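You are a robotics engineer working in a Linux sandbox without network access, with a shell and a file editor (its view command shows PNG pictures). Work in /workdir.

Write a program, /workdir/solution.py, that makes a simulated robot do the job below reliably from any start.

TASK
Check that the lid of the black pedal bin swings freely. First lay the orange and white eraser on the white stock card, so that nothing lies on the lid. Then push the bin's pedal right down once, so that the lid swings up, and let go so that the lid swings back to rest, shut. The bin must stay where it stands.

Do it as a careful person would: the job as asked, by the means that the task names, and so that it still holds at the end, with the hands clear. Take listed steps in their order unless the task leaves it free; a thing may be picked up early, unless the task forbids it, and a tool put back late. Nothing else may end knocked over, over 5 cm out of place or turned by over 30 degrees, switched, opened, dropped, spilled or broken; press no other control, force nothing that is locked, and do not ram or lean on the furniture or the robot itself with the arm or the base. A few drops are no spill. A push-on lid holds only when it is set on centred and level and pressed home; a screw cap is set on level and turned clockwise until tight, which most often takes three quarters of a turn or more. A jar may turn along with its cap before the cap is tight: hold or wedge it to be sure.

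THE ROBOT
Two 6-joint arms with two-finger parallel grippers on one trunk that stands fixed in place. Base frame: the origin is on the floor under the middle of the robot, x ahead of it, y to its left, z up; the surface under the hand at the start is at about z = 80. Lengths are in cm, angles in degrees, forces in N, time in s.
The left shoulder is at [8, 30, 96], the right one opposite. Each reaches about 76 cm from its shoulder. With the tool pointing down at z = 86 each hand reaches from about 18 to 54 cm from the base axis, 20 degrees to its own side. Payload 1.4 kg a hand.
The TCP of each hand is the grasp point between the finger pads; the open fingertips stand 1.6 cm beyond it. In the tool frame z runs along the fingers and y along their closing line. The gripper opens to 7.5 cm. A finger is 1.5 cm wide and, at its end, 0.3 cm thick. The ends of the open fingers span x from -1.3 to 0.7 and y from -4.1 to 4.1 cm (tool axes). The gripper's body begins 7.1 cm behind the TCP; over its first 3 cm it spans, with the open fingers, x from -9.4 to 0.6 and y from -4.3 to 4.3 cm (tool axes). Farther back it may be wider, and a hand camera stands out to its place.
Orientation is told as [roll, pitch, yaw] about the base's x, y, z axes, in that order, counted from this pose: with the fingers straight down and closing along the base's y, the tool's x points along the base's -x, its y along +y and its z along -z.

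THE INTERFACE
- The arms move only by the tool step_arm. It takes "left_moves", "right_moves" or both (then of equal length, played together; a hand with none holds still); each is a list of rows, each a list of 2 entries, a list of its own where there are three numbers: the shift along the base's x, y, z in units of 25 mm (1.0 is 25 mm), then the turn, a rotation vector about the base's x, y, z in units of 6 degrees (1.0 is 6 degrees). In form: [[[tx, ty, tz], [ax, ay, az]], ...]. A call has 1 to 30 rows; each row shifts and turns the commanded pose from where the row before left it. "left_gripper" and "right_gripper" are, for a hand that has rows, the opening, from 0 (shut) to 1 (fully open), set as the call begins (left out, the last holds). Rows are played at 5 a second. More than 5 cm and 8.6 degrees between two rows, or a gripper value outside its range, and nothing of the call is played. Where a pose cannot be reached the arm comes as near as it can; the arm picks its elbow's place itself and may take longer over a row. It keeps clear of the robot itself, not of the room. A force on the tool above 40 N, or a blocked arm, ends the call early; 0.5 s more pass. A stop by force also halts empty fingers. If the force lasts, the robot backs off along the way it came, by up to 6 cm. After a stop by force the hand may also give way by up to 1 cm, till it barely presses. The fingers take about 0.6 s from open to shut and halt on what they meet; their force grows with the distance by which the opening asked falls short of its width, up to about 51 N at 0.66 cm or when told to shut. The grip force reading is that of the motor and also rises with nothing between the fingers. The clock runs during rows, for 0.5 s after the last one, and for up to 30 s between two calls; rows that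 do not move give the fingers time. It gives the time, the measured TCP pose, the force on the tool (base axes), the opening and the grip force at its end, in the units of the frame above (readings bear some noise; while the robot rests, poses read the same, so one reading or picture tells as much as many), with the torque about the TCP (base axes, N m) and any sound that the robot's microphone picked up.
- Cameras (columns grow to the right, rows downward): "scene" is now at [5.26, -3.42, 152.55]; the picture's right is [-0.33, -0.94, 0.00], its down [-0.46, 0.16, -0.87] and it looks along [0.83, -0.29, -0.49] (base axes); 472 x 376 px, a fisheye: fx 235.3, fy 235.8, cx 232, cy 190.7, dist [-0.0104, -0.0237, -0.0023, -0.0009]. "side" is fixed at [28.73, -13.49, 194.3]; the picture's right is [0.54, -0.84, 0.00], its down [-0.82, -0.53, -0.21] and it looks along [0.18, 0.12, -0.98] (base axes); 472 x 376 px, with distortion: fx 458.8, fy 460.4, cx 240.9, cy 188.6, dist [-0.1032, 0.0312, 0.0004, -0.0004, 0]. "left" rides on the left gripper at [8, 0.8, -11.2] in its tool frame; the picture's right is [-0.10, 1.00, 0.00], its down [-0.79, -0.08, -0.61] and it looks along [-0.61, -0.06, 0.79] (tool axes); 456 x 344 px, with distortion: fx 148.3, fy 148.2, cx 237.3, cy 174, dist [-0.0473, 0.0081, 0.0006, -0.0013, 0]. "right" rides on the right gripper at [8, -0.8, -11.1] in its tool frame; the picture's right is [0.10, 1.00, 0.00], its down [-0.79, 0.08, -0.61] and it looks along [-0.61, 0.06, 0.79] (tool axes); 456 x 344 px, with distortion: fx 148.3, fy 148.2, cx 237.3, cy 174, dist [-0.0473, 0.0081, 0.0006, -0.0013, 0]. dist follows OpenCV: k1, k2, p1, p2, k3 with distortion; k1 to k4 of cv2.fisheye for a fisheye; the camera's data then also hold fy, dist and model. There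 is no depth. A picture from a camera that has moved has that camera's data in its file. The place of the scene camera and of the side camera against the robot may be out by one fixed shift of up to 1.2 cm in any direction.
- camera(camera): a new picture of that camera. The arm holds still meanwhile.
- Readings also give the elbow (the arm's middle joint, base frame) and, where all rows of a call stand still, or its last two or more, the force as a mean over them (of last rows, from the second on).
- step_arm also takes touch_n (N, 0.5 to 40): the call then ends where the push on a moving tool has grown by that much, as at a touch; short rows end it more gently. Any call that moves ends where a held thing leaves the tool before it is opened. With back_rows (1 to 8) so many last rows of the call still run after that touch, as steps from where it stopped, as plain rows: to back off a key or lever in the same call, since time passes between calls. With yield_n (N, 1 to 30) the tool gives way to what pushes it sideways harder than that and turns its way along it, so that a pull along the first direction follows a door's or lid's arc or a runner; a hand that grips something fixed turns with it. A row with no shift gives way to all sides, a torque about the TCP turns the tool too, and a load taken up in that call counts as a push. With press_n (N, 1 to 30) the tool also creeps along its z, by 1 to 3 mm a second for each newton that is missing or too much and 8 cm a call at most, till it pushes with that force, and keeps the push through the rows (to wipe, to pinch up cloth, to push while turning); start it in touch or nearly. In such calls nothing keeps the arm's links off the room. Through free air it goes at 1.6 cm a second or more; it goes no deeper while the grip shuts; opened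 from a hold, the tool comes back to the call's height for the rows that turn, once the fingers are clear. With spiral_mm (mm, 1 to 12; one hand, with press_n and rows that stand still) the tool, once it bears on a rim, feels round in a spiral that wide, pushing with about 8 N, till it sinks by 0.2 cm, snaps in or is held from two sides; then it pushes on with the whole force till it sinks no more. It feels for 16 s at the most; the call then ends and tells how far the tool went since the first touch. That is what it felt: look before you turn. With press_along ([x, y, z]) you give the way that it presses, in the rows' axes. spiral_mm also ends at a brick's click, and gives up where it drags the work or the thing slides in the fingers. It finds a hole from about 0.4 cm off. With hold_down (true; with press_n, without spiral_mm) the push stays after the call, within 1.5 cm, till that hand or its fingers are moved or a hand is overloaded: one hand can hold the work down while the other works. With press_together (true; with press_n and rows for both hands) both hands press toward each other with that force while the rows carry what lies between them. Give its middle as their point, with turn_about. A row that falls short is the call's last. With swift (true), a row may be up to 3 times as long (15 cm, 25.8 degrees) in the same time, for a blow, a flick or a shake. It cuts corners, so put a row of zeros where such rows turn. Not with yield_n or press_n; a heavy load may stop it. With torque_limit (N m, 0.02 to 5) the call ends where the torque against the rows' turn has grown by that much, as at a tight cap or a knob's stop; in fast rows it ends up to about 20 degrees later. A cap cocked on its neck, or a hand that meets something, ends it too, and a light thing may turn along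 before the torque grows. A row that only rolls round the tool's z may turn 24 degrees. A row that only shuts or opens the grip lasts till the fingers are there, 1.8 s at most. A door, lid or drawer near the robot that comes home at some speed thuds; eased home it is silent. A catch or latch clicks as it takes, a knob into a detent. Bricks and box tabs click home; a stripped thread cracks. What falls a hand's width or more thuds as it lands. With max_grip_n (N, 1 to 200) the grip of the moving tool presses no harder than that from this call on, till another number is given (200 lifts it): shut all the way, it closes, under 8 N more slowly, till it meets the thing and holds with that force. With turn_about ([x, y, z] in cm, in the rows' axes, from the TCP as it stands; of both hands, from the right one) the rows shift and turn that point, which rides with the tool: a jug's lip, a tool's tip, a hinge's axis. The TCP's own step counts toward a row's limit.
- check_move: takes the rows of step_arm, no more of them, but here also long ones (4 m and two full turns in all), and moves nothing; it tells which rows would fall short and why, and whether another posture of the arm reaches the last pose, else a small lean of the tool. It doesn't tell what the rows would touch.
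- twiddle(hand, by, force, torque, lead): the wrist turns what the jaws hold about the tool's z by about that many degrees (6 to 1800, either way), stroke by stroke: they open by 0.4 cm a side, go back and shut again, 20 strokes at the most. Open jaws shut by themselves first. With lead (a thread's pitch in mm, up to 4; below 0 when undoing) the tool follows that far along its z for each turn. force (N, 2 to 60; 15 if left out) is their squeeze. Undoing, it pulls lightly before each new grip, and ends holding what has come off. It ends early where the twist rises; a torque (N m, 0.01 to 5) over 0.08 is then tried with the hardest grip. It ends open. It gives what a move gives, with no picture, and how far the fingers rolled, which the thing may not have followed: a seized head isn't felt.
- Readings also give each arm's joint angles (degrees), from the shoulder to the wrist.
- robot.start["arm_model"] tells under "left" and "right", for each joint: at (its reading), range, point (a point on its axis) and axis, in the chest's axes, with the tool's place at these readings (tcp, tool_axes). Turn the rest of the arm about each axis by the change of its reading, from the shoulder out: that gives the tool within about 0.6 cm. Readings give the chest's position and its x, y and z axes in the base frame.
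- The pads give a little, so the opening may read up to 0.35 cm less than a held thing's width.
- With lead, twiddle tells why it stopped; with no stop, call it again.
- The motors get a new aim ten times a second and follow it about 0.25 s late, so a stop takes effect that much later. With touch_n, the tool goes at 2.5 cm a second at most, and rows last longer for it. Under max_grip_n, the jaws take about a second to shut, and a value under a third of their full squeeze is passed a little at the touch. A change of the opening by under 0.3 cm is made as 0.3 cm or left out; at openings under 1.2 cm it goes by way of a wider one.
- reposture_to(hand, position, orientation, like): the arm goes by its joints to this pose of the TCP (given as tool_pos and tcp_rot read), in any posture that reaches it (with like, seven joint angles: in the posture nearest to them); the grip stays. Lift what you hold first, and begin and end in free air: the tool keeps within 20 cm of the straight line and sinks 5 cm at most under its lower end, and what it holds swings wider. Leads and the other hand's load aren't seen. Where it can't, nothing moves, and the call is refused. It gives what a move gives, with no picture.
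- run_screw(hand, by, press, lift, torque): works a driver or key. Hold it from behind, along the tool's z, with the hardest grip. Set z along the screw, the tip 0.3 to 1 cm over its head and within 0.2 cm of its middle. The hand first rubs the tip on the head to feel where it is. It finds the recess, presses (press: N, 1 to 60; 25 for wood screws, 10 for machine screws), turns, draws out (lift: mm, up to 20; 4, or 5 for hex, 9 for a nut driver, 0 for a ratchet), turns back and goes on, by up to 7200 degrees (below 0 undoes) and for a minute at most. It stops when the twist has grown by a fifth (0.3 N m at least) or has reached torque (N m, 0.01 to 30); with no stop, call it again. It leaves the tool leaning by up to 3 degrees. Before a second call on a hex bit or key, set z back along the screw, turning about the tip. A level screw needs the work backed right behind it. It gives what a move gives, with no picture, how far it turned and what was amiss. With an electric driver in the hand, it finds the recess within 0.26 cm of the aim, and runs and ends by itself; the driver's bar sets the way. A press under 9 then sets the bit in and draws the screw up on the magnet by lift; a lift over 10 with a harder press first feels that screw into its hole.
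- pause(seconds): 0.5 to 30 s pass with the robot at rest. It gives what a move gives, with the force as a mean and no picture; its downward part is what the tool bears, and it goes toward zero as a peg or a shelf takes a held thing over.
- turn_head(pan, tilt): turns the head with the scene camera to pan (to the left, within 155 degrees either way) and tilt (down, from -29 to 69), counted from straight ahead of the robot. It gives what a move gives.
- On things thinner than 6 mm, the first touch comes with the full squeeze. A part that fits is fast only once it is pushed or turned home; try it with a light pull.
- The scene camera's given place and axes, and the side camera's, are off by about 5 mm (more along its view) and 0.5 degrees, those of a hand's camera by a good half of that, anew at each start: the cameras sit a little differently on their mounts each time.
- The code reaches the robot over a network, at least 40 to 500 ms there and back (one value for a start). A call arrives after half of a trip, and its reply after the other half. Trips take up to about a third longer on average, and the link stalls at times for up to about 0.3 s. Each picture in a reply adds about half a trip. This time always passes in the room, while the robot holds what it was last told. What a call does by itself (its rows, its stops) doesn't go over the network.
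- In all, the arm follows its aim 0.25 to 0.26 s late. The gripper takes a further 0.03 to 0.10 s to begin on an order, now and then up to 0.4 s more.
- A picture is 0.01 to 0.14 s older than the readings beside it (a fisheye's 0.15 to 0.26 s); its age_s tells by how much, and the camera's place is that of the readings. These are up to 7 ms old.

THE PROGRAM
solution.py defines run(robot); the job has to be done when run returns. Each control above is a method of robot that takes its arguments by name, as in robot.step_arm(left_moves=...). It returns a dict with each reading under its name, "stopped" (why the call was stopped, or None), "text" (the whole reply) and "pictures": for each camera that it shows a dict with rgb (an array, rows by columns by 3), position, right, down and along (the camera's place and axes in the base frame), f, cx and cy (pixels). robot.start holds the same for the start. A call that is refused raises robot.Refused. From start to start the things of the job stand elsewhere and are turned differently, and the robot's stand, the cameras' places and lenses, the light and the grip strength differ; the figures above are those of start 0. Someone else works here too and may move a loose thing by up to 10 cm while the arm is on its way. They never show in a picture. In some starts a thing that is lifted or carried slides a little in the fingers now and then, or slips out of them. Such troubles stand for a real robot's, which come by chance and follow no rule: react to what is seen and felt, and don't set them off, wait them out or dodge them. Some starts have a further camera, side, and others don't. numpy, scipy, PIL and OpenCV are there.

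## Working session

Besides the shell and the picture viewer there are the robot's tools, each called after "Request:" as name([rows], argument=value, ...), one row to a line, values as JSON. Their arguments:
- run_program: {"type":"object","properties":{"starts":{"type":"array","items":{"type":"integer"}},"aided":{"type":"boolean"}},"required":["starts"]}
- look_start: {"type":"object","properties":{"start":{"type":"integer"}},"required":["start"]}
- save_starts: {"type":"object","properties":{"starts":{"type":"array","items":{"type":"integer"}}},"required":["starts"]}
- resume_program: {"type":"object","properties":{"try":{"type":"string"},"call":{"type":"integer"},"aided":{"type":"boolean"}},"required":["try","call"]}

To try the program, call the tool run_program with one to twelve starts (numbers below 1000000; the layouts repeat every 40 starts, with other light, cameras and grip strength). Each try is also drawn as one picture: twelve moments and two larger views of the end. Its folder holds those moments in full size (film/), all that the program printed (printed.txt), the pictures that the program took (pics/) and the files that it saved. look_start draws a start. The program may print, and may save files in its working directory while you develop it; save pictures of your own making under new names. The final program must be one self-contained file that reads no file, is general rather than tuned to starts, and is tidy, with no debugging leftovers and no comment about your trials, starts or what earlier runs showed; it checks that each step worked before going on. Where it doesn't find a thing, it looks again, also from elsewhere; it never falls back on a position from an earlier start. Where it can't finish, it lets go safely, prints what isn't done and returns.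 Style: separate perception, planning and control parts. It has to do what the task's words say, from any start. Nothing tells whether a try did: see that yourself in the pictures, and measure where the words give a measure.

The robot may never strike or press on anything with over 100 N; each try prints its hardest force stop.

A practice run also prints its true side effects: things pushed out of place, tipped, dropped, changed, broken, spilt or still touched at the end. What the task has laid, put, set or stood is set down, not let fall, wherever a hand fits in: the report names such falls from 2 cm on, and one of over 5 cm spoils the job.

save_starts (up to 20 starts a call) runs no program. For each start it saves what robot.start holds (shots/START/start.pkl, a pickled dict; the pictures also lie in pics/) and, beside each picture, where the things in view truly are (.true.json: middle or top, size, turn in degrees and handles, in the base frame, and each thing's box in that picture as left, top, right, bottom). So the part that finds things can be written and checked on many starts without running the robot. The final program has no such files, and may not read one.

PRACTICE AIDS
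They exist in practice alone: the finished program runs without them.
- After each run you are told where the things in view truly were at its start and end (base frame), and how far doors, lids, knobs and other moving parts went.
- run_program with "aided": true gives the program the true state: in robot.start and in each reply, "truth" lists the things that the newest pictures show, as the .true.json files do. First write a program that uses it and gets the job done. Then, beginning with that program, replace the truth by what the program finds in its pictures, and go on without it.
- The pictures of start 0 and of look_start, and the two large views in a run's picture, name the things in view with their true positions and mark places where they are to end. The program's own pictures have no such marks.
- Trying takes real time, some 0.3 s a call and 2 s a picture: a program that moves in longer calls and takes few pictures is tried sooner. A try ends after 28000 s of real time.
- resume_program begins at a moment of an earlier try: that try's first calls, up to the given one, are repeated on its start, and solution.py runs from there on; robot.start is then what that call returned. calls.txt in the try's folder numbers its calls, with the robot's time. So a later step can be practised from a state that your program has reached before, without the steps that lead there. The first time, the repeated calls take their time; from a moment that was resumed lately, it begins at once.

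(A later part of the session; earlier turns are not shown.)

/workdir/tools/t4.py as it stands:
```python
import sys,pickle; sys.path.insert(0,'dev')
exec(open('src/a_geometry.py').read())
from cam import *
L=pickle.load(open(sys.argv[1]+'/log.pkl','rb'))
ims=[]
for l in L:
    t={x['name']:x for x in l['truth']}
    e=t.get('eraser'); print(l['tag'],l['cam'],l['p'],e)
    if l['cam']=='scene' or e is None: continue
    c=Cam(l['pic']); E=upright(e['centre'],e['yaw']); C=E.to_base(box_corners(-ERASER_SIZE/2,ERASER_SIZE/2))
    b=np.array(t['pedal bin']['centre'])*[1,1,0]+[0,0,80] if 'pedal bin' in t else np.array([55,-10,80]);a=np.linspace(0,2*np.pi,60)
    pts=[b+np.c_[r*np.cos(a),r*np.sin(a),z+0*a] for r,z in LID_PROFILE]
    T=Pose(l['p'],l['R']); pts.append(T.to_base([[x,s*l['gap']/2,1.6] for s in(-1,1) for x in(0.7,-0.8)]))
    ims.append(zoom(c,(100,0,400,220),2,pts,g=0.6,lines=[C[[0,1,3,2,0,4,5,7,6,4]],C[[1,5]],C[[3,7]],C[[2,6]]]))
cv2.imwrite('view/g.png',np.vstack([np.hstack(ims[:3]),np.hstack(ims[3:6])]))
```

```bash
cd /workdir; cat dev/cam.py dev/util.py dev/e3.py dev/press.py dev/e4.py dev/e5.py; cat t2.py t4.py grid.py 2>/dev/null
```

```text
import numpy as np, cv2, json
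class Cam:
    def __init__(s,d):
        s.p=np.array(d['position'],float); R=np.array([d['right'],d['down'],d['along']],float).T
        u,_,v=np.linalg.svd(R); s.R=u@v
        s.K=np.array([[d['f'],0,d['cx']],[0,d.get('fy',d['f']),d['cy']],[0,0,1.]])
        s.D=np.array(d.get('dist',[0,0,0,0]),float); s.fish=d.get('model')=='fisheye'; s.rgb=d.get('rgb')
    def proj(s,P):
        P=np.asarray(P,float); sh=P.shape[:-1]; c=(P.reshape(-1,3)-s.p)@s.R
        if s.fish:
            r=np.hypot(c[:,0],c[:,1])+1e-12; t=np.arctan2(r,c[:,2]); k=s.D
            td=t*(1+k[0]*t**2+k[1]*t**4+k[2]*t**6+k[3]*t**8); x=c[:,0]*td/r; y=c[:,1]*td/r
        else:
            z=np.maximum(c[:,2],1e-3); a=c[:,0]/z;b=c[:,1]/z; r2=a*a+b*b; k=np.r_[s.D,0]
            g=1+k[0]*r2+k[1]*r2**2+k[4]*r2**3
            x=a*g+2*k[2]*a*b+k[3]*(r2+2*a*a); y=b*g+k[2]*(r2+2*b*b)+2*k[3]*a*b
        return np.stack([s.K[0,0]*x+s.K[0,2],s.K[1,1]*y+s.K[1,2]],1).reshape(*sh,2)
    def rays(s,uv):
        uv=np.asarray(uv,float).reshape(-1,1,2)
        n=cv2.fisheye.undistortPoints(uv,s.K,s.D) if s.fish else cv2.undistortPointsIter(uv,s.K,s.D,None,None,(3,30,1e-6))
        d=np.c_[n.reshape(-1,2),np.ones(len(n))]@s.R.T
        return d/np.linalg.norm(d,axis=1)[:,None]
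    def onz(s,uv,z):
        d=s.rays(uv); return s.p+d*((z-s.p[2])/d[:,2])[:,None]
def load(f):
    d=json.load(open(f.replace('.png','.json'))); d['rgb']=cv2.imread(f)[:,:,::-1].copy(); return Cam(d)
def zoom(c,box,sc,pts=(),g=0.55,lines=()):
    x0,y0,x1,y1=box; im=cv2.resize((255*(c.rgb[y0:y1,x0:x1,::-1]/255.)**g).astype(np.uint8),None,fx=sc,fy=sc,interpolation=cv2.INTER_CUBIC)
    f=lambda P:np.clip((c.proj(np.array(P,float))-[x0,y0]+0.5)*sc-0.5,-5000,5000)
    for P in pts:
        for u in f(P).reshape(-1,2): cv2.circle(im,tuple(int(round(v)) for v in u),1,(0,0,255),-1)
    for P in lines: cv2.polylines(im,[(f(P)*16).round().astype(np.int32)],False,(0,255,0),1,cv2.LINE_AA,4)
    return im

import pickle
def T(r,n):
    for t in r['truth']:
        if t['name']==n: return t
LOG=[]
def show(h,tag):
    print(tag,'t',h.reply['time'],'pos',h.pose.p,'lag',(h.pose.p-h.aimed.p).round(2),turn_between(h.aimed.R,h.pose.R).round(1),'F',h.force,'gap',h.gap,h.reply['stopped'] or '')
def snap(robot,h,cam,tag):
    r=robot.camera(camera=cam); LOG.append(dict(tag=tag,cam=cam,pic=r['pictures'][cam],p=h.pose.p,R=h.pose.R,gap=h.gap,truth=r['truth'],side=h.side,q=h.reply[h.side+'_joint angles']))
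    pickle.dump(LOG,open('log.pkl','wb')); return r

import pickle
def T(r,n):
    for t in r['truth']:
        if t['name']==n: return t
LOG=[]
def show(h,tag):
    print(tag,'t',h.reply['time'],'pos',h.pose.p,'lag',(h.pose.p-h.aimed.p).round(2),turn_between(h.aimed.R,h.pose.R).round(1),'F',h.force,'gap',h.gap,h.reply['stopped'] or '')
def snap(robot,h,cam,tag):
    r=robot.camera(camera=cam); LOG.append(dict(tag=tag,cam=cam,pic=r['pictures'][cam],p=h.pose.p,R=h.pose.R,gap=h.gap,truth=r['truth'],side=h.side,q=h.reply[h.side+'_joint angles']))
    pickle.dump(LOG,open('log.pkl','wb')); return r
def best(A,B,c,yaw):
    out=[]
    for s,a in A.items():
        for mode,ax,offs,shifts in (('W',[yaw,yaw+180],(-30,-15,0,15,30),(0.5,-0.5,-1.3)),('L',[yaw+90,yaw+270],(-12,0,12),(0.7,))):
            for h0,o,sh in product(ax,offs,shifts):
                h=h0+o
                if abs(wrap(h-heading_of(c-a.base)))>70: continue
                tip=c+level(h0)*sh; tip[2]=lid_height(B,tip)+0.05
                for lean in range(35,90,3):
                    R=aim(h,lean); P=Pose(tip-R@FINGERTIP,R); po=a.posture(P)
                    if po is None: continue
                    cl=min(clearance(B,a.camera_balls(P)),clearance(B,a.link_balls(po)))
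                    out.append((min(cl,2.2)+min(po.spare_reach,2.2)*0.5-abs(o)*0.02-lean*0.02,s,mode,round(wrap(h)),o,sh,lean,round(cl,1),round(po.spare_reach,1),len(out),P))
    return max(out)
def run(robot):
    H={s:Hand(robot,s) for s in('left','right')}
    b=T(robot.start,'pedal bin')['centre']; B=upright([b[0],b[1],80],180); e=T(robot.start,'eraser')
    robot.turn_head(pan=-5,tilt=45); snap(robot,H['left'],'scene','head')
    g=best({s:h.arm for s,h in H.items()},B,np.array(e['centre']),e['yaw']); print(g[:-1])
    h=H[g[1]]; o=H['left' if g[1]=='right' else 'right']; G=g[-1]
    pl=Planner(h.arm,B,o.balls()); back=UP-level(g[3])
    up=h.pose.shifted(8*UP)
    path=pl.route(up,G.shifted(9*back)); print([p.p.round() for p in path])
    h.move([up]+path,rest=2); show(h,'hover')
    for d in (9,6,4,2.5):
        h.steer(G.shifted(d*back)); show(h,f'h{d}'); snap(robot,h,h.side,f'h{d}')
    snap(robot,h,'scene','h')
    h.steer(G.shifted(1.2*back)); show(h,'h1'); snap(robot,h,h.side,'h1.2')
    h.move([h.corrected(G.shifted(0.6*UP))],1,rest=1); show(h,'d')
    for i in range(5):
        h.move([h.aimed.shifted(-0.4*UP)],1,rest=1); show(h,'d')
    snap(robot,h,h.side,'down')
    h.grip(0,15); show(h,'grip'); snap(robot,h,h.side,'grip')
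    h.move([G.shifted(2*UP),G.shifted(9*back)],1.5,rest=1); show(h,'lift'); r=snap(robot,h,h.side,'lift'); print(T(r,'eraser'))
    snap(robot,h,'scene','lift')
    spot=np.array([b[0]-14,b[1]+20,80.]); hd=heading_of(spot-h.arm.base); R=aim(hd,48)
    P=Pose(spot-R@FINGERTIP,R)
    path=pl.route(h.pose,P.shifted(9*UP)); print([p.p.round() for p in path])
    h.move(path,rest=2); show(h,'above'); snap(robot,h,h.side,'above')
    h.move([P.shifted(4*UP)],1,rest=1); show(h,'d'); snap(robot,h,h.side,'above4')
    h.grip(0,4); show(h,'weak')
    for i in range(11):
        h.move([h.aimed.shifted(-0.5*UP)],1,rest=1); show(h,'d'); t=T(h.reply,'eraser'); print('      ',t['centre'],t['tilt'],t['yaw'])
    snap(robot,h,h.side,'placed')
    h.grip(0.6 if g[2]=='W' else 1); t=T(h.reply,'eraser'); print('      ',t['centre'],t['tilt'],t['yaw'])
    h.move([P.shifted(12*UP)],1.5,rest=1); snap(robot,h,h.side,'after');snap(robot,h,'scene','after')
def press_options(a,B,r=14.4):
    out=[]
    spot=B.to_base([r,0,PEDAL[1,2]])
    for h,lean,roll in product(range(-100,101,10),range(0,46,5),range(-180,180,15)):
        R=aim(h,lean,roll); tipl=np.array([0.1,0,1.6]); P=Pose(spot-R@tipl,R); Q=P.shifted(-PEDAL_TRAVEL*UP)
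        po=a.posture(P); pq=a.posture(Q)
        if po is None or pq is None: continue
        cl=min(clearance(B,a.balls(po,0),False),clearance(B,a.balls(pq,0),False))
        if cl<1.0: continue
        across=np.cross(UP,unit((po.wrist-a.base)*[1,1,0]))
        lev=np.array([np.cross(spot-po.knuckle,UP)@across,np.cross(spot-po.wrist,UP)@po.swing_axis,np.cross(spot-po.wrist,UP)@R[:,2]])
        out.append((np.linalg.norm(lev)-2*min(cl,2.5),a.side,h,lean,roll,round(cl,1),lev.round(1),po.angles.round(),len(out),P))
    return sorted(out,key=lambda o:o[0])

def run(robot):
    H={s:Hand(robot,s) for s in('left','right')}
    b=T(robot.start,'pedal bin')['centre']; B=upright([b[0],b[1],80],180)
    h=H['right']; o=H['left']
    robot.turn_head(pan=-8,tilt=45)
    R=aim(0,20,-90); spot=B.to_base([14.4,0,4.4]); P=Pose(spot-R@[0.1,0,1.6],R)
    pl=Planner(h.arm,B,o.balls()); up=h.pose.shifted(6*UP)
    back=-R[:,2]
    path=pl.route(up,P.shifted(9*back)); print([p.p.round() for p in path])
    h.move([up]+path,rest=2,opening=0); show(h,'hover'); snap(robot,h,h.side,'p9'); snap(robot,h,'scene','p9')
    h.steer(P.shifted(5*back)); show(h,'h'); snap(robot,h,h.side,'p5')
    h.steer(P.shifted(2*UP)); show(h,'h'); snap(robot,h,h.side,'p2')
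    def st():
        r=h.reply; print('      ',T(r,'pedal')['now'],T(r,'pedal bin lid')['now'],T(r,'pedal bin')['centre'],T(r,'pedal bin')['tilt'],(h.pose.p-P.p).round(2),[l for l in r['text'].split('\n') if l.split(':')[0] not in robot.start and 'joints allow' not in l])
    h.move([h.aimed.shifted(-1*UP)],1,rest=1); show(h,'d')
    for i in range(16):
        ok=h.move([h.aimed.shifted(-0.5*UP)],1,rest=2); show(h,'d'); st()
        if not ok or h.force[2]>33: break
    snap(robot,h,h.side,'pdown'); snap(robot,h,'scene','pdown')
    for i in range(9):
        ok=h.move([h.aimed.shifted(1*UP)],1,rest=2); show(h,'u'); st()
    h.move([P.shifted(12*back)],rest=1); snap(robot,h,'scene','end')

def run(robot):
    class Hh(Hand):
        def __init__(s,robot,side): s.robot,s.side=robot,side; s.read(robot.start); s.aimed=s.pose
    h=Hh(robot,'right')
    def st():
        r=h.reply; g=lambda n,k:(T(r,n) or {}).get(k)
        print('   ',h.pose.p,(h.aimed.p[2]).round(2),r.get('right_mean force'),g('pedal','now'),g('pedal bin lid','now'),g('pedal bin','centre'),g('pedal bin','tilt'),r.get('heard'))
    for i in range(8):
        ok=h.move([h.aimed.shifted(-0.5*UP)],1,rest=2); st()
        if i==2: snap(robot,h,'scene','open'); snap(robot,h,'right','open')
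        if not ok or h.force[2]>31: break
    snap(robot,h,'scene','open2')
    for i in range(14):
        ok=h.move([h.aimed.shifted(0.8*UP)],1,rest=2); st()
    h.move([h.aimed.shifted([-5,0,6])],rest=1); snap(robot,h,'scene','end')
```

```bash
cd /workdir; ls tools view | head -60; cat tools/t2.py tools/t4.py tools/grid.py; ls shots/0 shots/0/pics; cat shots/0/pics/000_scene.true.json | head -c 3500; cat shots/0/pics/000_scene.json
```

```text
tools:
grid.py
mont.py
reach.py
summ.py
t1.py
t2.py
t3.py
t4.py
t5.py
t6.py
t7.py

view:
g.png
h.png
m_scene.png
m_side.png
import sys; sys.path.insert(0,'dev')
from base import *; from cam import *
import glob
def truth(s):
    th={}
    for f in glob.glob(f'shots/{s}/pics/*.true.json'):
        for t in json.load(open(f))['things']: th[t['name']]=t
    return th
if __name__=='__main__':
  prof=[(10.3,80),(10.3,82),(11,113.6),(11.3,114),(11.3,115.5),(9,117.6),(4,118.7)]
  ims=[]
  for s,cn in [(1,'scene'),(4,'scene'),(6,'side'),(8,'side')]:
    c=load(f'shots/{s}/pics/000_{cn}.png'); b=np.array(truth(s)['pedal bin']['centre'])*[1,1,0]
    a=np.linspace(0,2*np.pi,40)
    pts=[b+np.c_[r*np.cos(a),r*np.sin(a),z+0*a] for r,z in prof]
    pts.append(b+np.array([[x,y,84.4] for x in(-15.7,-11.3) for y in(-3.75,3.75)]))
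    pts.append(b+np.array([[x,y,115.1] for x in(-13.2,) for y in(-3,3)]))
    u=c.proj(b+[0,0,100]).astype(int); x0,y0=max(0,u[0]-75),max(0,u[1]-80)
    A=zoom(c,(x0,y0,x0+150,y0+170),3,pts,g=0.45);B=zoom(c,(x0,y0,x0+150,y0+170),3,g=0.45)
    ims.append(np.vstack([A,B]))
  cv2.imwrite('view/g.png',np.hstack(ims))
import sys,pickle; sys.path.insert(0,'dev')
exec(open('src/a_geometry.py').read())
from cam import *
L=pickle.load(open(sys.argv[1]+'/log.pkl','rb'))
ims=[]
for l in L:
    t={x['name']:x for x in l['truth']}
    e=t.get('eraser'); print(l['tag'],l['cam'],l['p'],e)
    if l['cam']=='scene' or e is None: continue
    c=Cam(l['pic']); E=upright(e['centre'],e['yaw']); C=E.to_base(box_corners(-ERASER_SIZE/2,ERASER_SIZE/2))
    b=np.array(t['pedal bin']['centre'])*[1,1,0]+[0,0,80] if 'pedal bin' in t else np.array([55,-10,80]);a=np.linspace(0,2*np.pi,60)
    pts=[b+np.c_[r*np.cos(a),r*np.sin(a),z+0*a] for r,z in LID_PROFILE]
    T=Pose(l['p'],l['R']); pts.append(T.to_base([[x,s*l['gap']/2,1.6] for s in(-1,1) for x in(0.7,-0.8)]))
    ims.append(zoom(c,(100,0,400,220),2,pts,g=0.6,lines=[C[[0,1,3,2,0,4,5,7,6,4]],C[[1,5]],C[[3,7]],C[[2,6]]]))
cv2.imwrite('view/g.png',np.vstack([np.hstack(ims[:3]),np.hstack(ims[3:6])]))
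import sys,cv2,numpy as np
# usage: grid.py out ncols scale gamma [crop x0,y0,x1,y1|-] files...
out,nc,sc,g,crop=sys.argv[1],int(sys.argv[2]),float(sys.argv[3]),float(sys.argv[4]),sys.argv[5]
ims=[]
for f in sys.argv[6:]:
    im=cv2.imread(f)
    if crop!='-':
        x0,y0,x1,y1=map(int,crop.split(',')); im=im[y0:y1,x0:x1]
    im=(255*(im/255.)**g).astype(np.uint8)
    im=cv2.resize(im,None,fx=sc,fy=sc,interpolation=cv2.INTER_CUBIC)
    cv2.putText(im,'/'.join(f.split('/')[-3::2])[-28:],(3,12),0,0.4,(0,255,255),1)
    ims.append(im)
H=max(i.shape[0] for i in ims);W=max(i.shape[1] for i in ims)
ims=[cv2.copyMakeBorder(i,0,H-i.shape[0],0,W-i.shape[1],0) for i in ims]
while len(ims)%nc: ims.append(np.zeros_like(ims[0]))
cv2.imwrite(out,np.vstack([np.hstack(ims[i:i+nc]) for i in range(0,len(ims),nc)]))
shots/0:
pics
start.pkl

shots/0/pics:
000_left.json
000_left.png
000_left.true.json
000_right.json
000_right.png
000_right.true.json
000_scene.json
000_scene.png
000_scene.true.json
000_side.json
000_side.png
000_side.true.json
{"time_s": 0.0, "things": [{"name": "eraser", "centre": [58.0, -8.6, 119.4], "size": [6.2, 2.2, 1.2], "yaw": 155.0, "tilt": 4, "foot_top_z": [118.6, 120.2], "box": [179, 201, 193, 219]}, {"name": "stock card", "centre": [57.1, 16.0, 80.0], "size": [12.7, 7.6, 0.1], "yaw": -111.0, "tilt": 0, "foot_top_z": [80.0, 80.1], "box": [116, 299, 157, 323]}, {"name": "pedal", "centre": [46.5, -10.0, 83.9], "handles": [[46.2, -10.0, 84.4]], "moves": "turns", "axis": [0.0, -1.0, 0.0], "pivot": [68.0, -10.0, 83.6], "now": -0.0, "shut_open": [0.0, 6.0], "box": [195, 305, 226, 325]}, {"name": "pedal bin", "centre": [60.0, -10.0, 97.2], "size": [22.0, 22.0, 34.5], "yaw": -90.0, "tilt": 0, "foot_top_z": [80.0, 114.5], "box": [154, 223, 231, 316]}, {"name": "sponge", "centre":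 [68.0, 33.0, 81.6], "corners": [[71.9, 29.2, 80.3], [70.0, 38.0, 80.3], [64.1, 36.8, 80.3], [66.0, 28.0, 82.9]], "top_z": 83.2, "box": [81, 277, 110, 306]}, {"name": "rubber stamp", "centre": [68.0, -38.0, 83.9], "size": [6.2, 3.2, 7.8], "yaw": -90.0, "tilt": 0, "foot_top_z": [80.0, 87.8], "handles": [[68.0, -38.0, 86.1]], "box": [253, 256, 265, 264]}, {"name": "spray bottle", "centre": [67.5, 48.0, 93.5], "size": [11.1, 5.8, 27.0], "yaw": -70.0, "tilt": 0, "foot_top_z": [80.0, 107.0], "box": [25, 243, 64, 283]}, {"name": "ink pad", "centre": [77.0, -29.0, 80.8], "size": [11.0, 14.4, 1.6], "yaw": -90.0, "tilt": 0, "foot_top_z": [80.0, 81.6], "box": [229, 239, 252, 265]}, {"name": "spray bottle trigger", "centre": [66.2, 51.4, 102.5], "handles": [[66.0, 52.1, 102.0]], "moves": "turns", "axis": [-0.94, -0.34, 0.0], "pivot": [66.4, 51.1, 104.8], "now": -0.0, "shut_open": [0.0, 20.0], "box": [33, 258, 39, 269]}, {"name": "pedal bin lid", "centre": [59.9, -10.0, 116.3], "handles": [[47.8, -10.0, 115.1]], "moves": "turns", "axis": [0.0, 1.0, 0.0], "pivot": [71.0, -10.0, 114.9], "now": -0.0, "shut_open": [0.0, 94.0], "box": [153, 195, 231, 250]}]}{"position": [5.26, -3.42, 152.55], "right": [-0.3277, -0.9448, 0.0], "down": [-0.4597, 0.1594, -0.8737], "along": [0.8254, -0.2863, -0.4865], "f": 235.3, "cx": 232.0, "cy": 190.7, "fy": 235.8, "dist": [-0.0104, -0.0237, -0.0023, -0.0009], "model": "fisheye", "age_s": 0.186}
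```

View /workdir/start0/pics/000_scene.png

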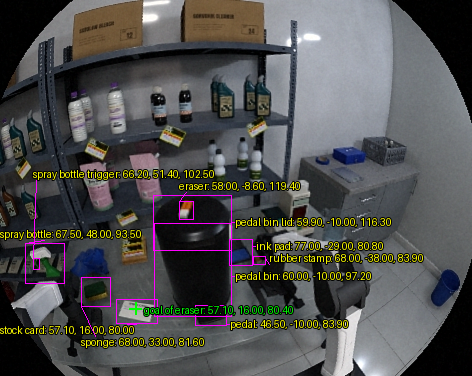

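```bash
cd /workdir; cut -c1-190 runs/005_start4/printed.txt | head -50; python3 tools/t4.py runs/005_start4 >/dev/null
```

```text
(2.0, 'right', 'L', 13, 0, 0.7, 65, 2.4, np.float64(3.1), 51)
[array([ 40., -27., 112.]), array([ 45., -14., 129.])]
hover t 7.2 pos [ 45.35 -14.37 129.51] lag [-0.14 -0.14  0.34] [ 0.4 -0.9  0.4] F [-0.4 -0.5  1. ] gap 7.5 
h9 t 8.2 pos [ 45.35 -14.36 129.51] lag [0. 0. 0.] [0. 0. 0.] F [-0.2 -0.6 -0.2] gap 7.5 
h6 t 13.1 pos [ 48.45 -13.62 126.13] lag [ 0.19  0.16 -0.87] [-0.4  1.7 -0.8] F [3.6 1.6 5. ] gap 7.5 
h4 t 17.5 pos [ 50.38 -13.11 124.4 ] lag [-0.26  0.14 -0.13] [-0.1  0.5 -0.2] F [-1.5  0.5  0. ] gap 7.5 
h2.5 t 19.5 pos [ 51.77 -12.71 122.65] lag [-0.31  0.2  -0.15] [-0.5  0.6 -0.2] F [1.4 1.6 2.7] gap 7.5 
h1 t 24.6 pos [ 53.17 -12.43 121.43] lag [ 0.21  0.16 -0.58] [-0.4  1.2 -0.3] F [5.6 3.  6.7] gap 7.5 
d t 26.4 pos [ 53.72 -12.36 121.06] lag [-0.33  0.   -0.28] [-0.3  1.3 -0.4] F [-3.8 -0.9 -2.9] gap 7.5 
d t 27.6 pos [ 54.01 -12.24 120.65] lag [-0.04  0.12 -0.29] [-0.2  1.2 -0.4] F [-0.1  0.5 -0.2] gap 7.5 
d t 28.8 pos [ 54.22 -12.14 119.74] lag [ 0.17  0.22 -0.8 ] [-0.5  1.8 -0.4] F [4.5 2.6 3.1] gap 7.5 
d t 30.0 pos [ 54.24 -12.17 119.7 ] lag [ 0.19  0.19 -0.44] [-0.2  1.2 -0.4] F [2.6 1.3 2.8] gap 7.5 
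d t 31.2 pos [ 54.27 -12.13 119.66] lag [ 0.22  0.23 -0.08] [ 0.   0.5 -0.4] F [3.4 2.9 4.9] gap 7.5 
d t 32.4 pos [ 54.35 -12.12 119.61] lag [0.3  0.24 0.27] [ 0.3 -0.2 -0.5] F [3.8 2.5 5.6] gap 7.5 
grip t 39.7 pos [ 54.39 -12.1  119.61] lag [0.34 0.26 0.27] [ 0.4 -0.5 -0.4] F [ 0.6 -1.  -0.4] gap 0.09 
lift t 43.1 pos [ 45.46 -14.2  128.82] lag [-0.03  0.03 -0.35] [-0.3  0.3 -0.1] F [-0.3 -0.6 -1.6] gap 0.09 
{'name': 'eraser', 'centre': [56.8, -9.9, 119.5], 'size': [6.2, 2.2, 1.2], 'yaw': -78.0, 'tilt': 4, 'foot_top_z': [118.8, 120.1]}
[array([ 31.,   6., 112.]), array([41.,  9., 91.])]
above t 49.3 pos [40.    9.46 90.23] lag [-0.53  0.   -0.36] [-1.3  0.6  0.1] F [-3.7 -3.6  0.5] gap 0.09 
d t 52.0 pos [40.48  9.86 85.97] lag [-0.05  0.4   0.38] [-0.6 -0.  -0.1] F [-1.   0.5  1.5] gap 0.09 
weak t 54.7 pos [40.48  9.83 85.95] lag [-0.05  0.37  0.36] [-0.6  0.  -0.1] F [-0.3  0.   1.9] gap 0.09 
d t 55.9 pos [40.55  9.76 85.38] lag [0.02 0.3  0.29] [-0.6  0.1 -0.3] F [-0.8 -0.1  1.7] gap 0.09 
       [56.8, -9.9, 119.5] 4 -78.0
d t 57.1 pos [40.51  9.77 84.94] lag [-0.02  0.31  0.35] [-0.6  0.1 -0.3] F [-0.7 -0.5  1.8] gap 0.09 
       [56.8, -9.9, 119.5] 4 -78.0
d t 58.3 pos [40.5   9.75 84.42] lag [-0.03  0.29  0.33] [-0.7  0.1 -0.3] F [-0.6 -0.5  1.6] gap 0.09 
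       [56.8, -9.9, 119.5] 4 -78.0
d t 59.7 pos [40.51  9.81 83.92] lag [-0.02  0.35  0.33] [-0.7  0.1 -0.3] F [-0.1  0.3  0.9] gap 0.09 
       [56.8, -9.9, 119.5] 4 -78.0
d t 60.9 pos [40.49  9.75 83.39] lag [-0.04  0.29  0.3 ] [-0.6  0.1 -0.3] F [-1.8  0.3  2.3] gap 0.09 
       [56.8, -9.9, 119.5] 4 -78.0
d t 62.1 pos [40.53  9.81 82.92] lag [0.   0.35 0.33] [-0.7  0.1 -0.3] F [0.5 0.8 2.4] gap 0.09 
       [56.8, -9.9, 119.5] 4 -78.0
d t 63.4 pos [40.55  9.8  82.43] lag [0.02 0.34 0.34] [-0.6  0.1 -0.3] F [0.2 0.7 2.5] gap 0.09 
       [56.8, -9.9, 119.5] 4 -78.0
d t 64.6 pos [40.55  9.82 81.9 ] lag [0.02 0.36 0.31] [-0.7  0.1 -0.3] F [-0.8  0.4  1.7] gap 0.09 
       [56.8, -9.9, 119.5] 4 -78.0
d t 65.8 pos [40.59  9.86 81.45] lag [0.06 0.4  0.36] [-0.5  0.  -0.3] F [-1.1  0.   2. ] gap 0.09 
       [56.8, -9.9, 119.5] 4 -78.0
d t 67.0 pos [40.62  9.9  81.41] lag [0.09 0.44 0.82] [-0.4 -0.1 -0.3] F [-1.5 -0.7  4. ] gap 0.09 
       [56.8, -9.9, 119.5] 4 -78.0
d t 68.2 pos [40.7  10.02 81.36] lag [0.17 0.56 1.27] [ 0.1 -0.4 -0.2] F [-2.4 -1.1  6.3] gap 0.09 
       [56.8, -9.9, 119.5] 4 -78.0
       [56.8, -9.9, 119.5] 4 -78.0
```

View /workdir/view/g.png

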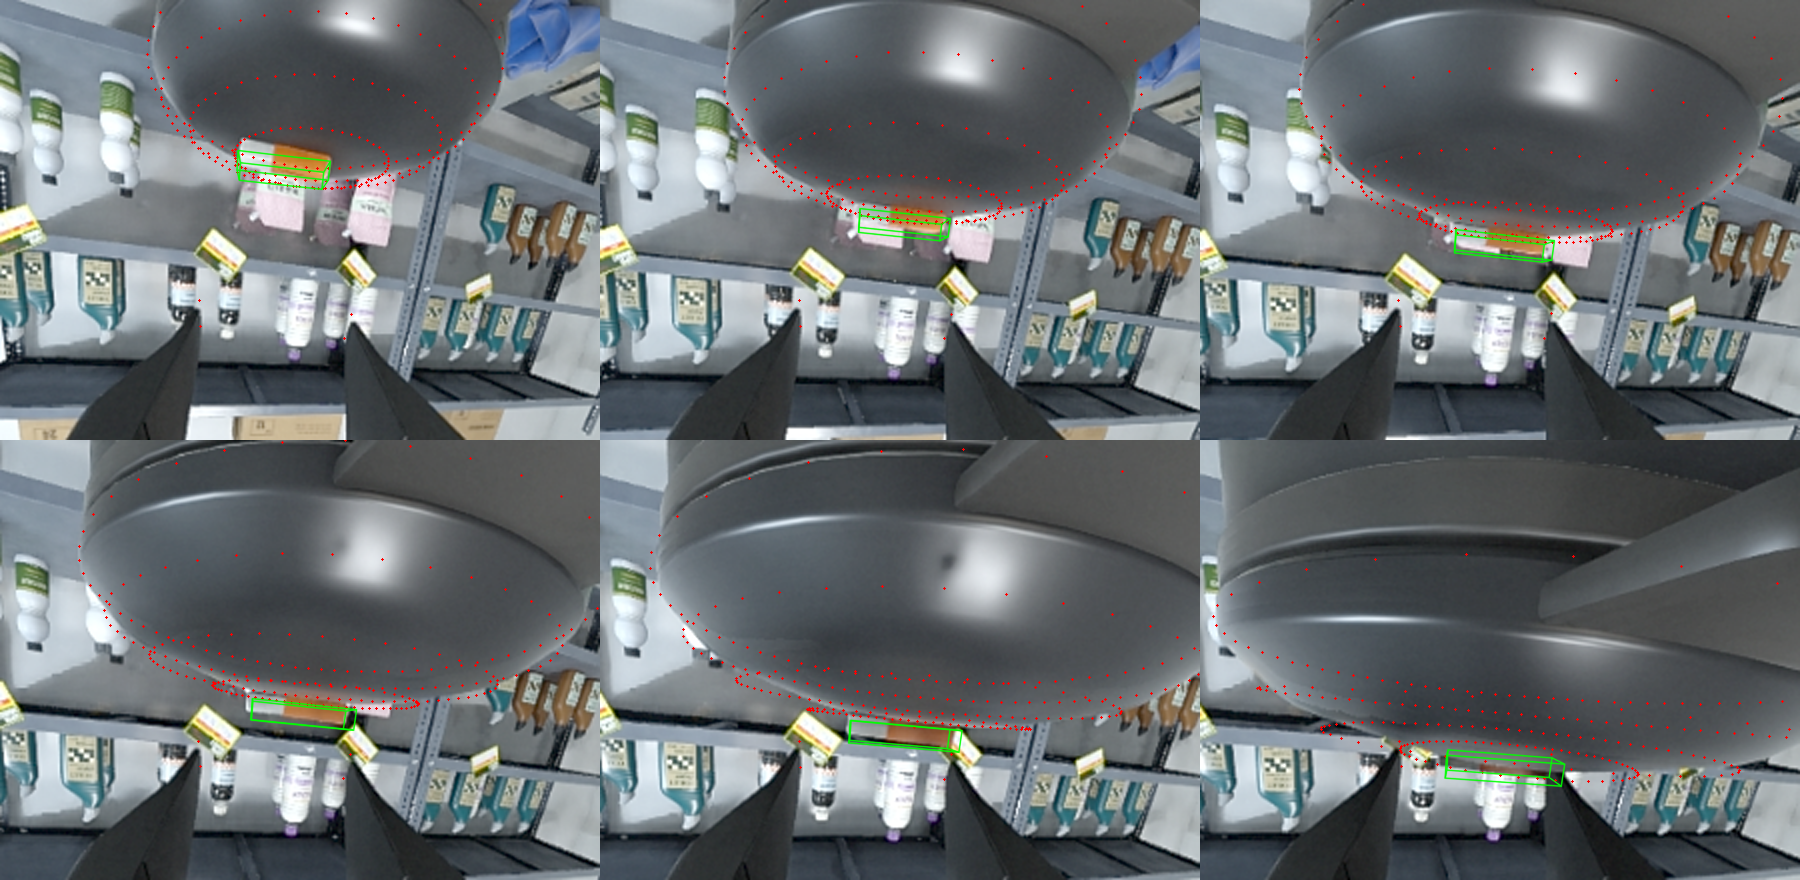

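```bash
cd /workdir; grep -v "^ \|^\[" runs/006_start0/printed.txt | cut -c1-140 | sed -n 1,22p > /tmp/a; grep "^   " runs/006_start0/printed.txt | cut -c1-90 | sed -n 1,16p > /tmp/b; paste -d' ' <(sed -n 5,20p /tmp/a) /tmp/b | sed 's/  */ /g'; sed 's/  */ /g' runs/007_start0/printed.txt | cut -c1-150 | head -24
```

```text
d t 18.7 pos [45.41 -9.67 86.86] lag [0.03 0.15 0.71] [ 0.1 -0.6 -0.2] F [-1.3 0.5 2.5] gap 0.0 -0.0 -0.0 [60.0, -10.0, 97.2] 0 [0.36 0.23 0.96] ['left_mean force: [0.03, -0.35, 0
d t 20.1 pos [45.39 -9.7 86.4 ] lag [0.01 0.12 0.75] [ 0.1 -0.6 -0.2] F [-0.8 -0.3 2.2] gap 0.0 0.0 -0.0 [60.0, -10.0, 97.2] 0 [0.34 0.2 0.5 ] ['left_mean force: [0.02, -0.12, -0
d t 21.5 pos [45.4 -9.7 86.36] lag [0.02 0.12 1.21] [ 0.1 -0.6 -0.2] F [1.3 1.7 5.5] gap 0.0 0.0 -0.0 [60.0, -10.0, 97.2] 0 [0.35 0.2 0.46] ['left_mean force: [-0.07, 0.52, -0
d t 22.9 pos [45.37 -9.7 86.29] lag [-0.01 0.12 1.64] [-0.1 -0.8 -0.2] F [-0.5 2.4 5.6] gap 0.0 0.0 -0.0 [60.0, -10.0, 97.2] 0 [0.32 0.2 0.39] ['left_mean force: [0.0, -0.17, -0.
d t 24.3 pos [45.36 -9.68 86.25] lag [-0.02 0.14 2.1 ] [-0.4 -1.1 -0.1] F [-0.8 1.5 9.5] gap 0.0 0.0 -0.0 [60.0, -10.0, 97.2] 0 [0.31 0.22 0.35] ['left_mean force: [-0.38, 0.05, 0.
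d t 25.7 pos [45.35 -9.68 86.23] lag [-0.03 0.14 2.58] [-0.6 -1.3 -0.1] F [-1.9 2.2 11.9] gap 0.0 0.0 -0.0 [60.0, -10.0, 97.2] 0 [0.3 0.22 0.33] ['left_mean force: [0.19, 0.03, -0.
d t 27.1 pos [45.34 -9.65 86.18] lag [-0.04 0.17 3.03] [-0.9 -1.6 -0.1] F [-1.4 2.8 13.7] gap 0.0 0.0 0.0 [60.0, -10.0, 97.2] 0 [0.29 0.25 0.28] ['left_mean force: [-0.27, 0.14, 0.1
d t 28.5 pos [45.33 -9.63 86.08] lag [-0.05 0.19 3.43] [-1.1 -1.9 -0. ] F [-2.5 2.6 14.8] gap 0.0 0.2 1.7 [60.0, -10.0, 97.2] 0 [0.28 0.27 0.18] ['left_mean force: [-0.09, -0.07, 0.
d t 29.9 pos [45.34 -9.64 85.96] lag [-0.04 0.18 3.81] [-1.1 -2. -0. ] F [-5.2 0.7 16.2] gap 0.0 0.3 3.5 [60.0, -10.0, 97.2] 0 [0.29 0.26 0.06] ['left_mean force: [0.32, 0.02, 0.14
d t 31.3 pos [45.33 -9.63 85.74] lag [-0.05 0.19 4.09] [-1.2 -2.3 0. ] F [-7.6 0.4 16.7] gap 0.0 0.9 9.0 [60.0, -10.0, 97.2] 0 [ 0.28 0.27 -0.16] ['left_mean force: [0.16, -0.37, 
d t 32.6 pos [45.32 -9.63 85.41] lag [-0.06 0.19 4.26] [-1.2 -2.2 0. ] F [-6.7 0.2 17.5] gap 0.0 1.7 17.7 [60.0, -10.0, 97.2] 0 [ 0.27 0.27 -0.49] ['left_mean force: [0.09, 0.08, 
d t 34.0 pos [45.32 -9.63 84.32] lag [-0.06 0.19 3.67] [-1.4 -2. 0. ] F [-5.4 -0.8 14.5] gap 0.0 4.7 49.0 [60.0, -10.0, 97.2] 0 [ 0.27 0.27 -1.58] ['left_mean force: [-0.19, 0.06,
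d t 35.4 pos [45.35 -9.61 83.62] lag [-0.03 0.21 3.47] [-1.4 -2.1 -0.1] F [-5.1 0.3 13.6] gap 0.0 got = runpy.run_path("solution.py")["run"](Robot())
Traceback (most recent call last): ok=h.move([h.aimed.shifted(-0.5*UP)],1,rest=2); show(h,'d'); st()
TypeError: 'NoneType' object is not subscriptable ~~^^
 r=h.reply; print(' ',T(r,'pedal')['now'],T(r,'pedal bin lid')['now'],T(r,'pedal b
 [45.36 -9.59 83.57] 83.11 [-6.21, 1.53, 17.75] 6.5 None [60.0, -10.0, 97.2] 0 None
 [45.37 -9.62 83.53] 82.61 [-7.46, -0.11, 18.56] 6.5 None [60.0, -10.0, 97.2] 0 None
 [45.37 -9.61 83.49] 82.11 [-8.47, 0.12, 21.32] 6.5 None [60.0, -10.0, 97.2] 0 None
 [45.37 -9.6 83.43] 81.61 [-9.72, 0.33, 23.31] 6.5 None [60.0, -10.0, 97.2] 0 None
 [45.37 -9.6 83.4 ] 81.11 [-10.38, 0.59, 25.6] 6.5 None [60.0, -10.0, 97.2] 0 None
 [45.38 -9.6 83.39] 80.61 [-13.01, -1.09, 27.29] 6.5 None [60.0, -10.0, 97.2] 0 None
 [45.38 -9.6 83.34] 80.11 [-13.75, -0.77, 29.33] 6.5 None [60.0, -10.0, 97.2] 0 None
 [45.33 -9.62 83.06] 79.61 [-13.55, 0.36, 30.47] 6.5 None [60.0, -10.0, 97.2] 0 None
 [45.39 -9.59 83.37] 80.41 [-13.53, 0.22, 27.43] 6.5 None [60.1, -10.0, 97.2] 0 None
 [45.38 -9.6 83.41] 81.21 [-11.52, -0.05, 24.12] 6.5 None [60.1, -10.0, 97.2] 0 None
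 [45.39 -9.61 83.47] 82.01 [-10.89, 0.66, 20.56] 6.5 None [60.1, -10.0, 97.2] 0 None
 [45.4 -9.6 83.52] 82.81 [-8.43, 1.94, 17.07] 6.5 None [60.1, -10.0, 97.2] 0 None
 [45.4 -9.6 83.6] 83.61 [-7.69, 1.04, 13.81] 6.5 None [60.1, -10.0, 97.2] 0 None
 [45.42 -9.64 83.68] 84.41 [-6.79, -0.07, 10.3] 6.5 None [60.1, -10.0, 97.2] 0 None
 [45.44 -9.62 83.73] 85.21 [-4.46, 0.34, 7.6] 6.5 None [60.1, -10.0, 97.2] 0 None
 [45.46 -9.65 83.78] 86.01 [-3.44, 0.21, 4.3] 6.5 None [60.1, -10.0, 97.2] 0 None
 [45.47 -9.68 83.93] 86.81 [-1.59, -0.15, 0.77] 6.4 None [60.1, -10.0, 97.2] 0 None
 [45.48 -9.67 84.13] 87.61 [-0.72, 0.29, -0.6] 5.9 None [60.1, -10.0, 97.2] 0 None
 [45.47 -9.68 85.08] 88.41 [-0.41, 0.54, -0.98] 3.4 36.1 [60.1, -10.0, 97.2] 0 None
 [45.46 -9.69 86.38] 89.21 [-1.54, 0.16, 1.76] 0.0 -0.0 [60.1, -10.0, 97.2] 0 thud
 [45.24 -9.74 86.42] 90.01 [-2.88, -1.67, -1.5] -0.0 -0.0 [60.1, -10.0, 97.2] 0 None
 [45.16 -9.82 86.86] 90.81 [-1.33, -0.05, -2.56] -0.0 -0.0 [60.1, -10.0, 97.2] 0 None
```

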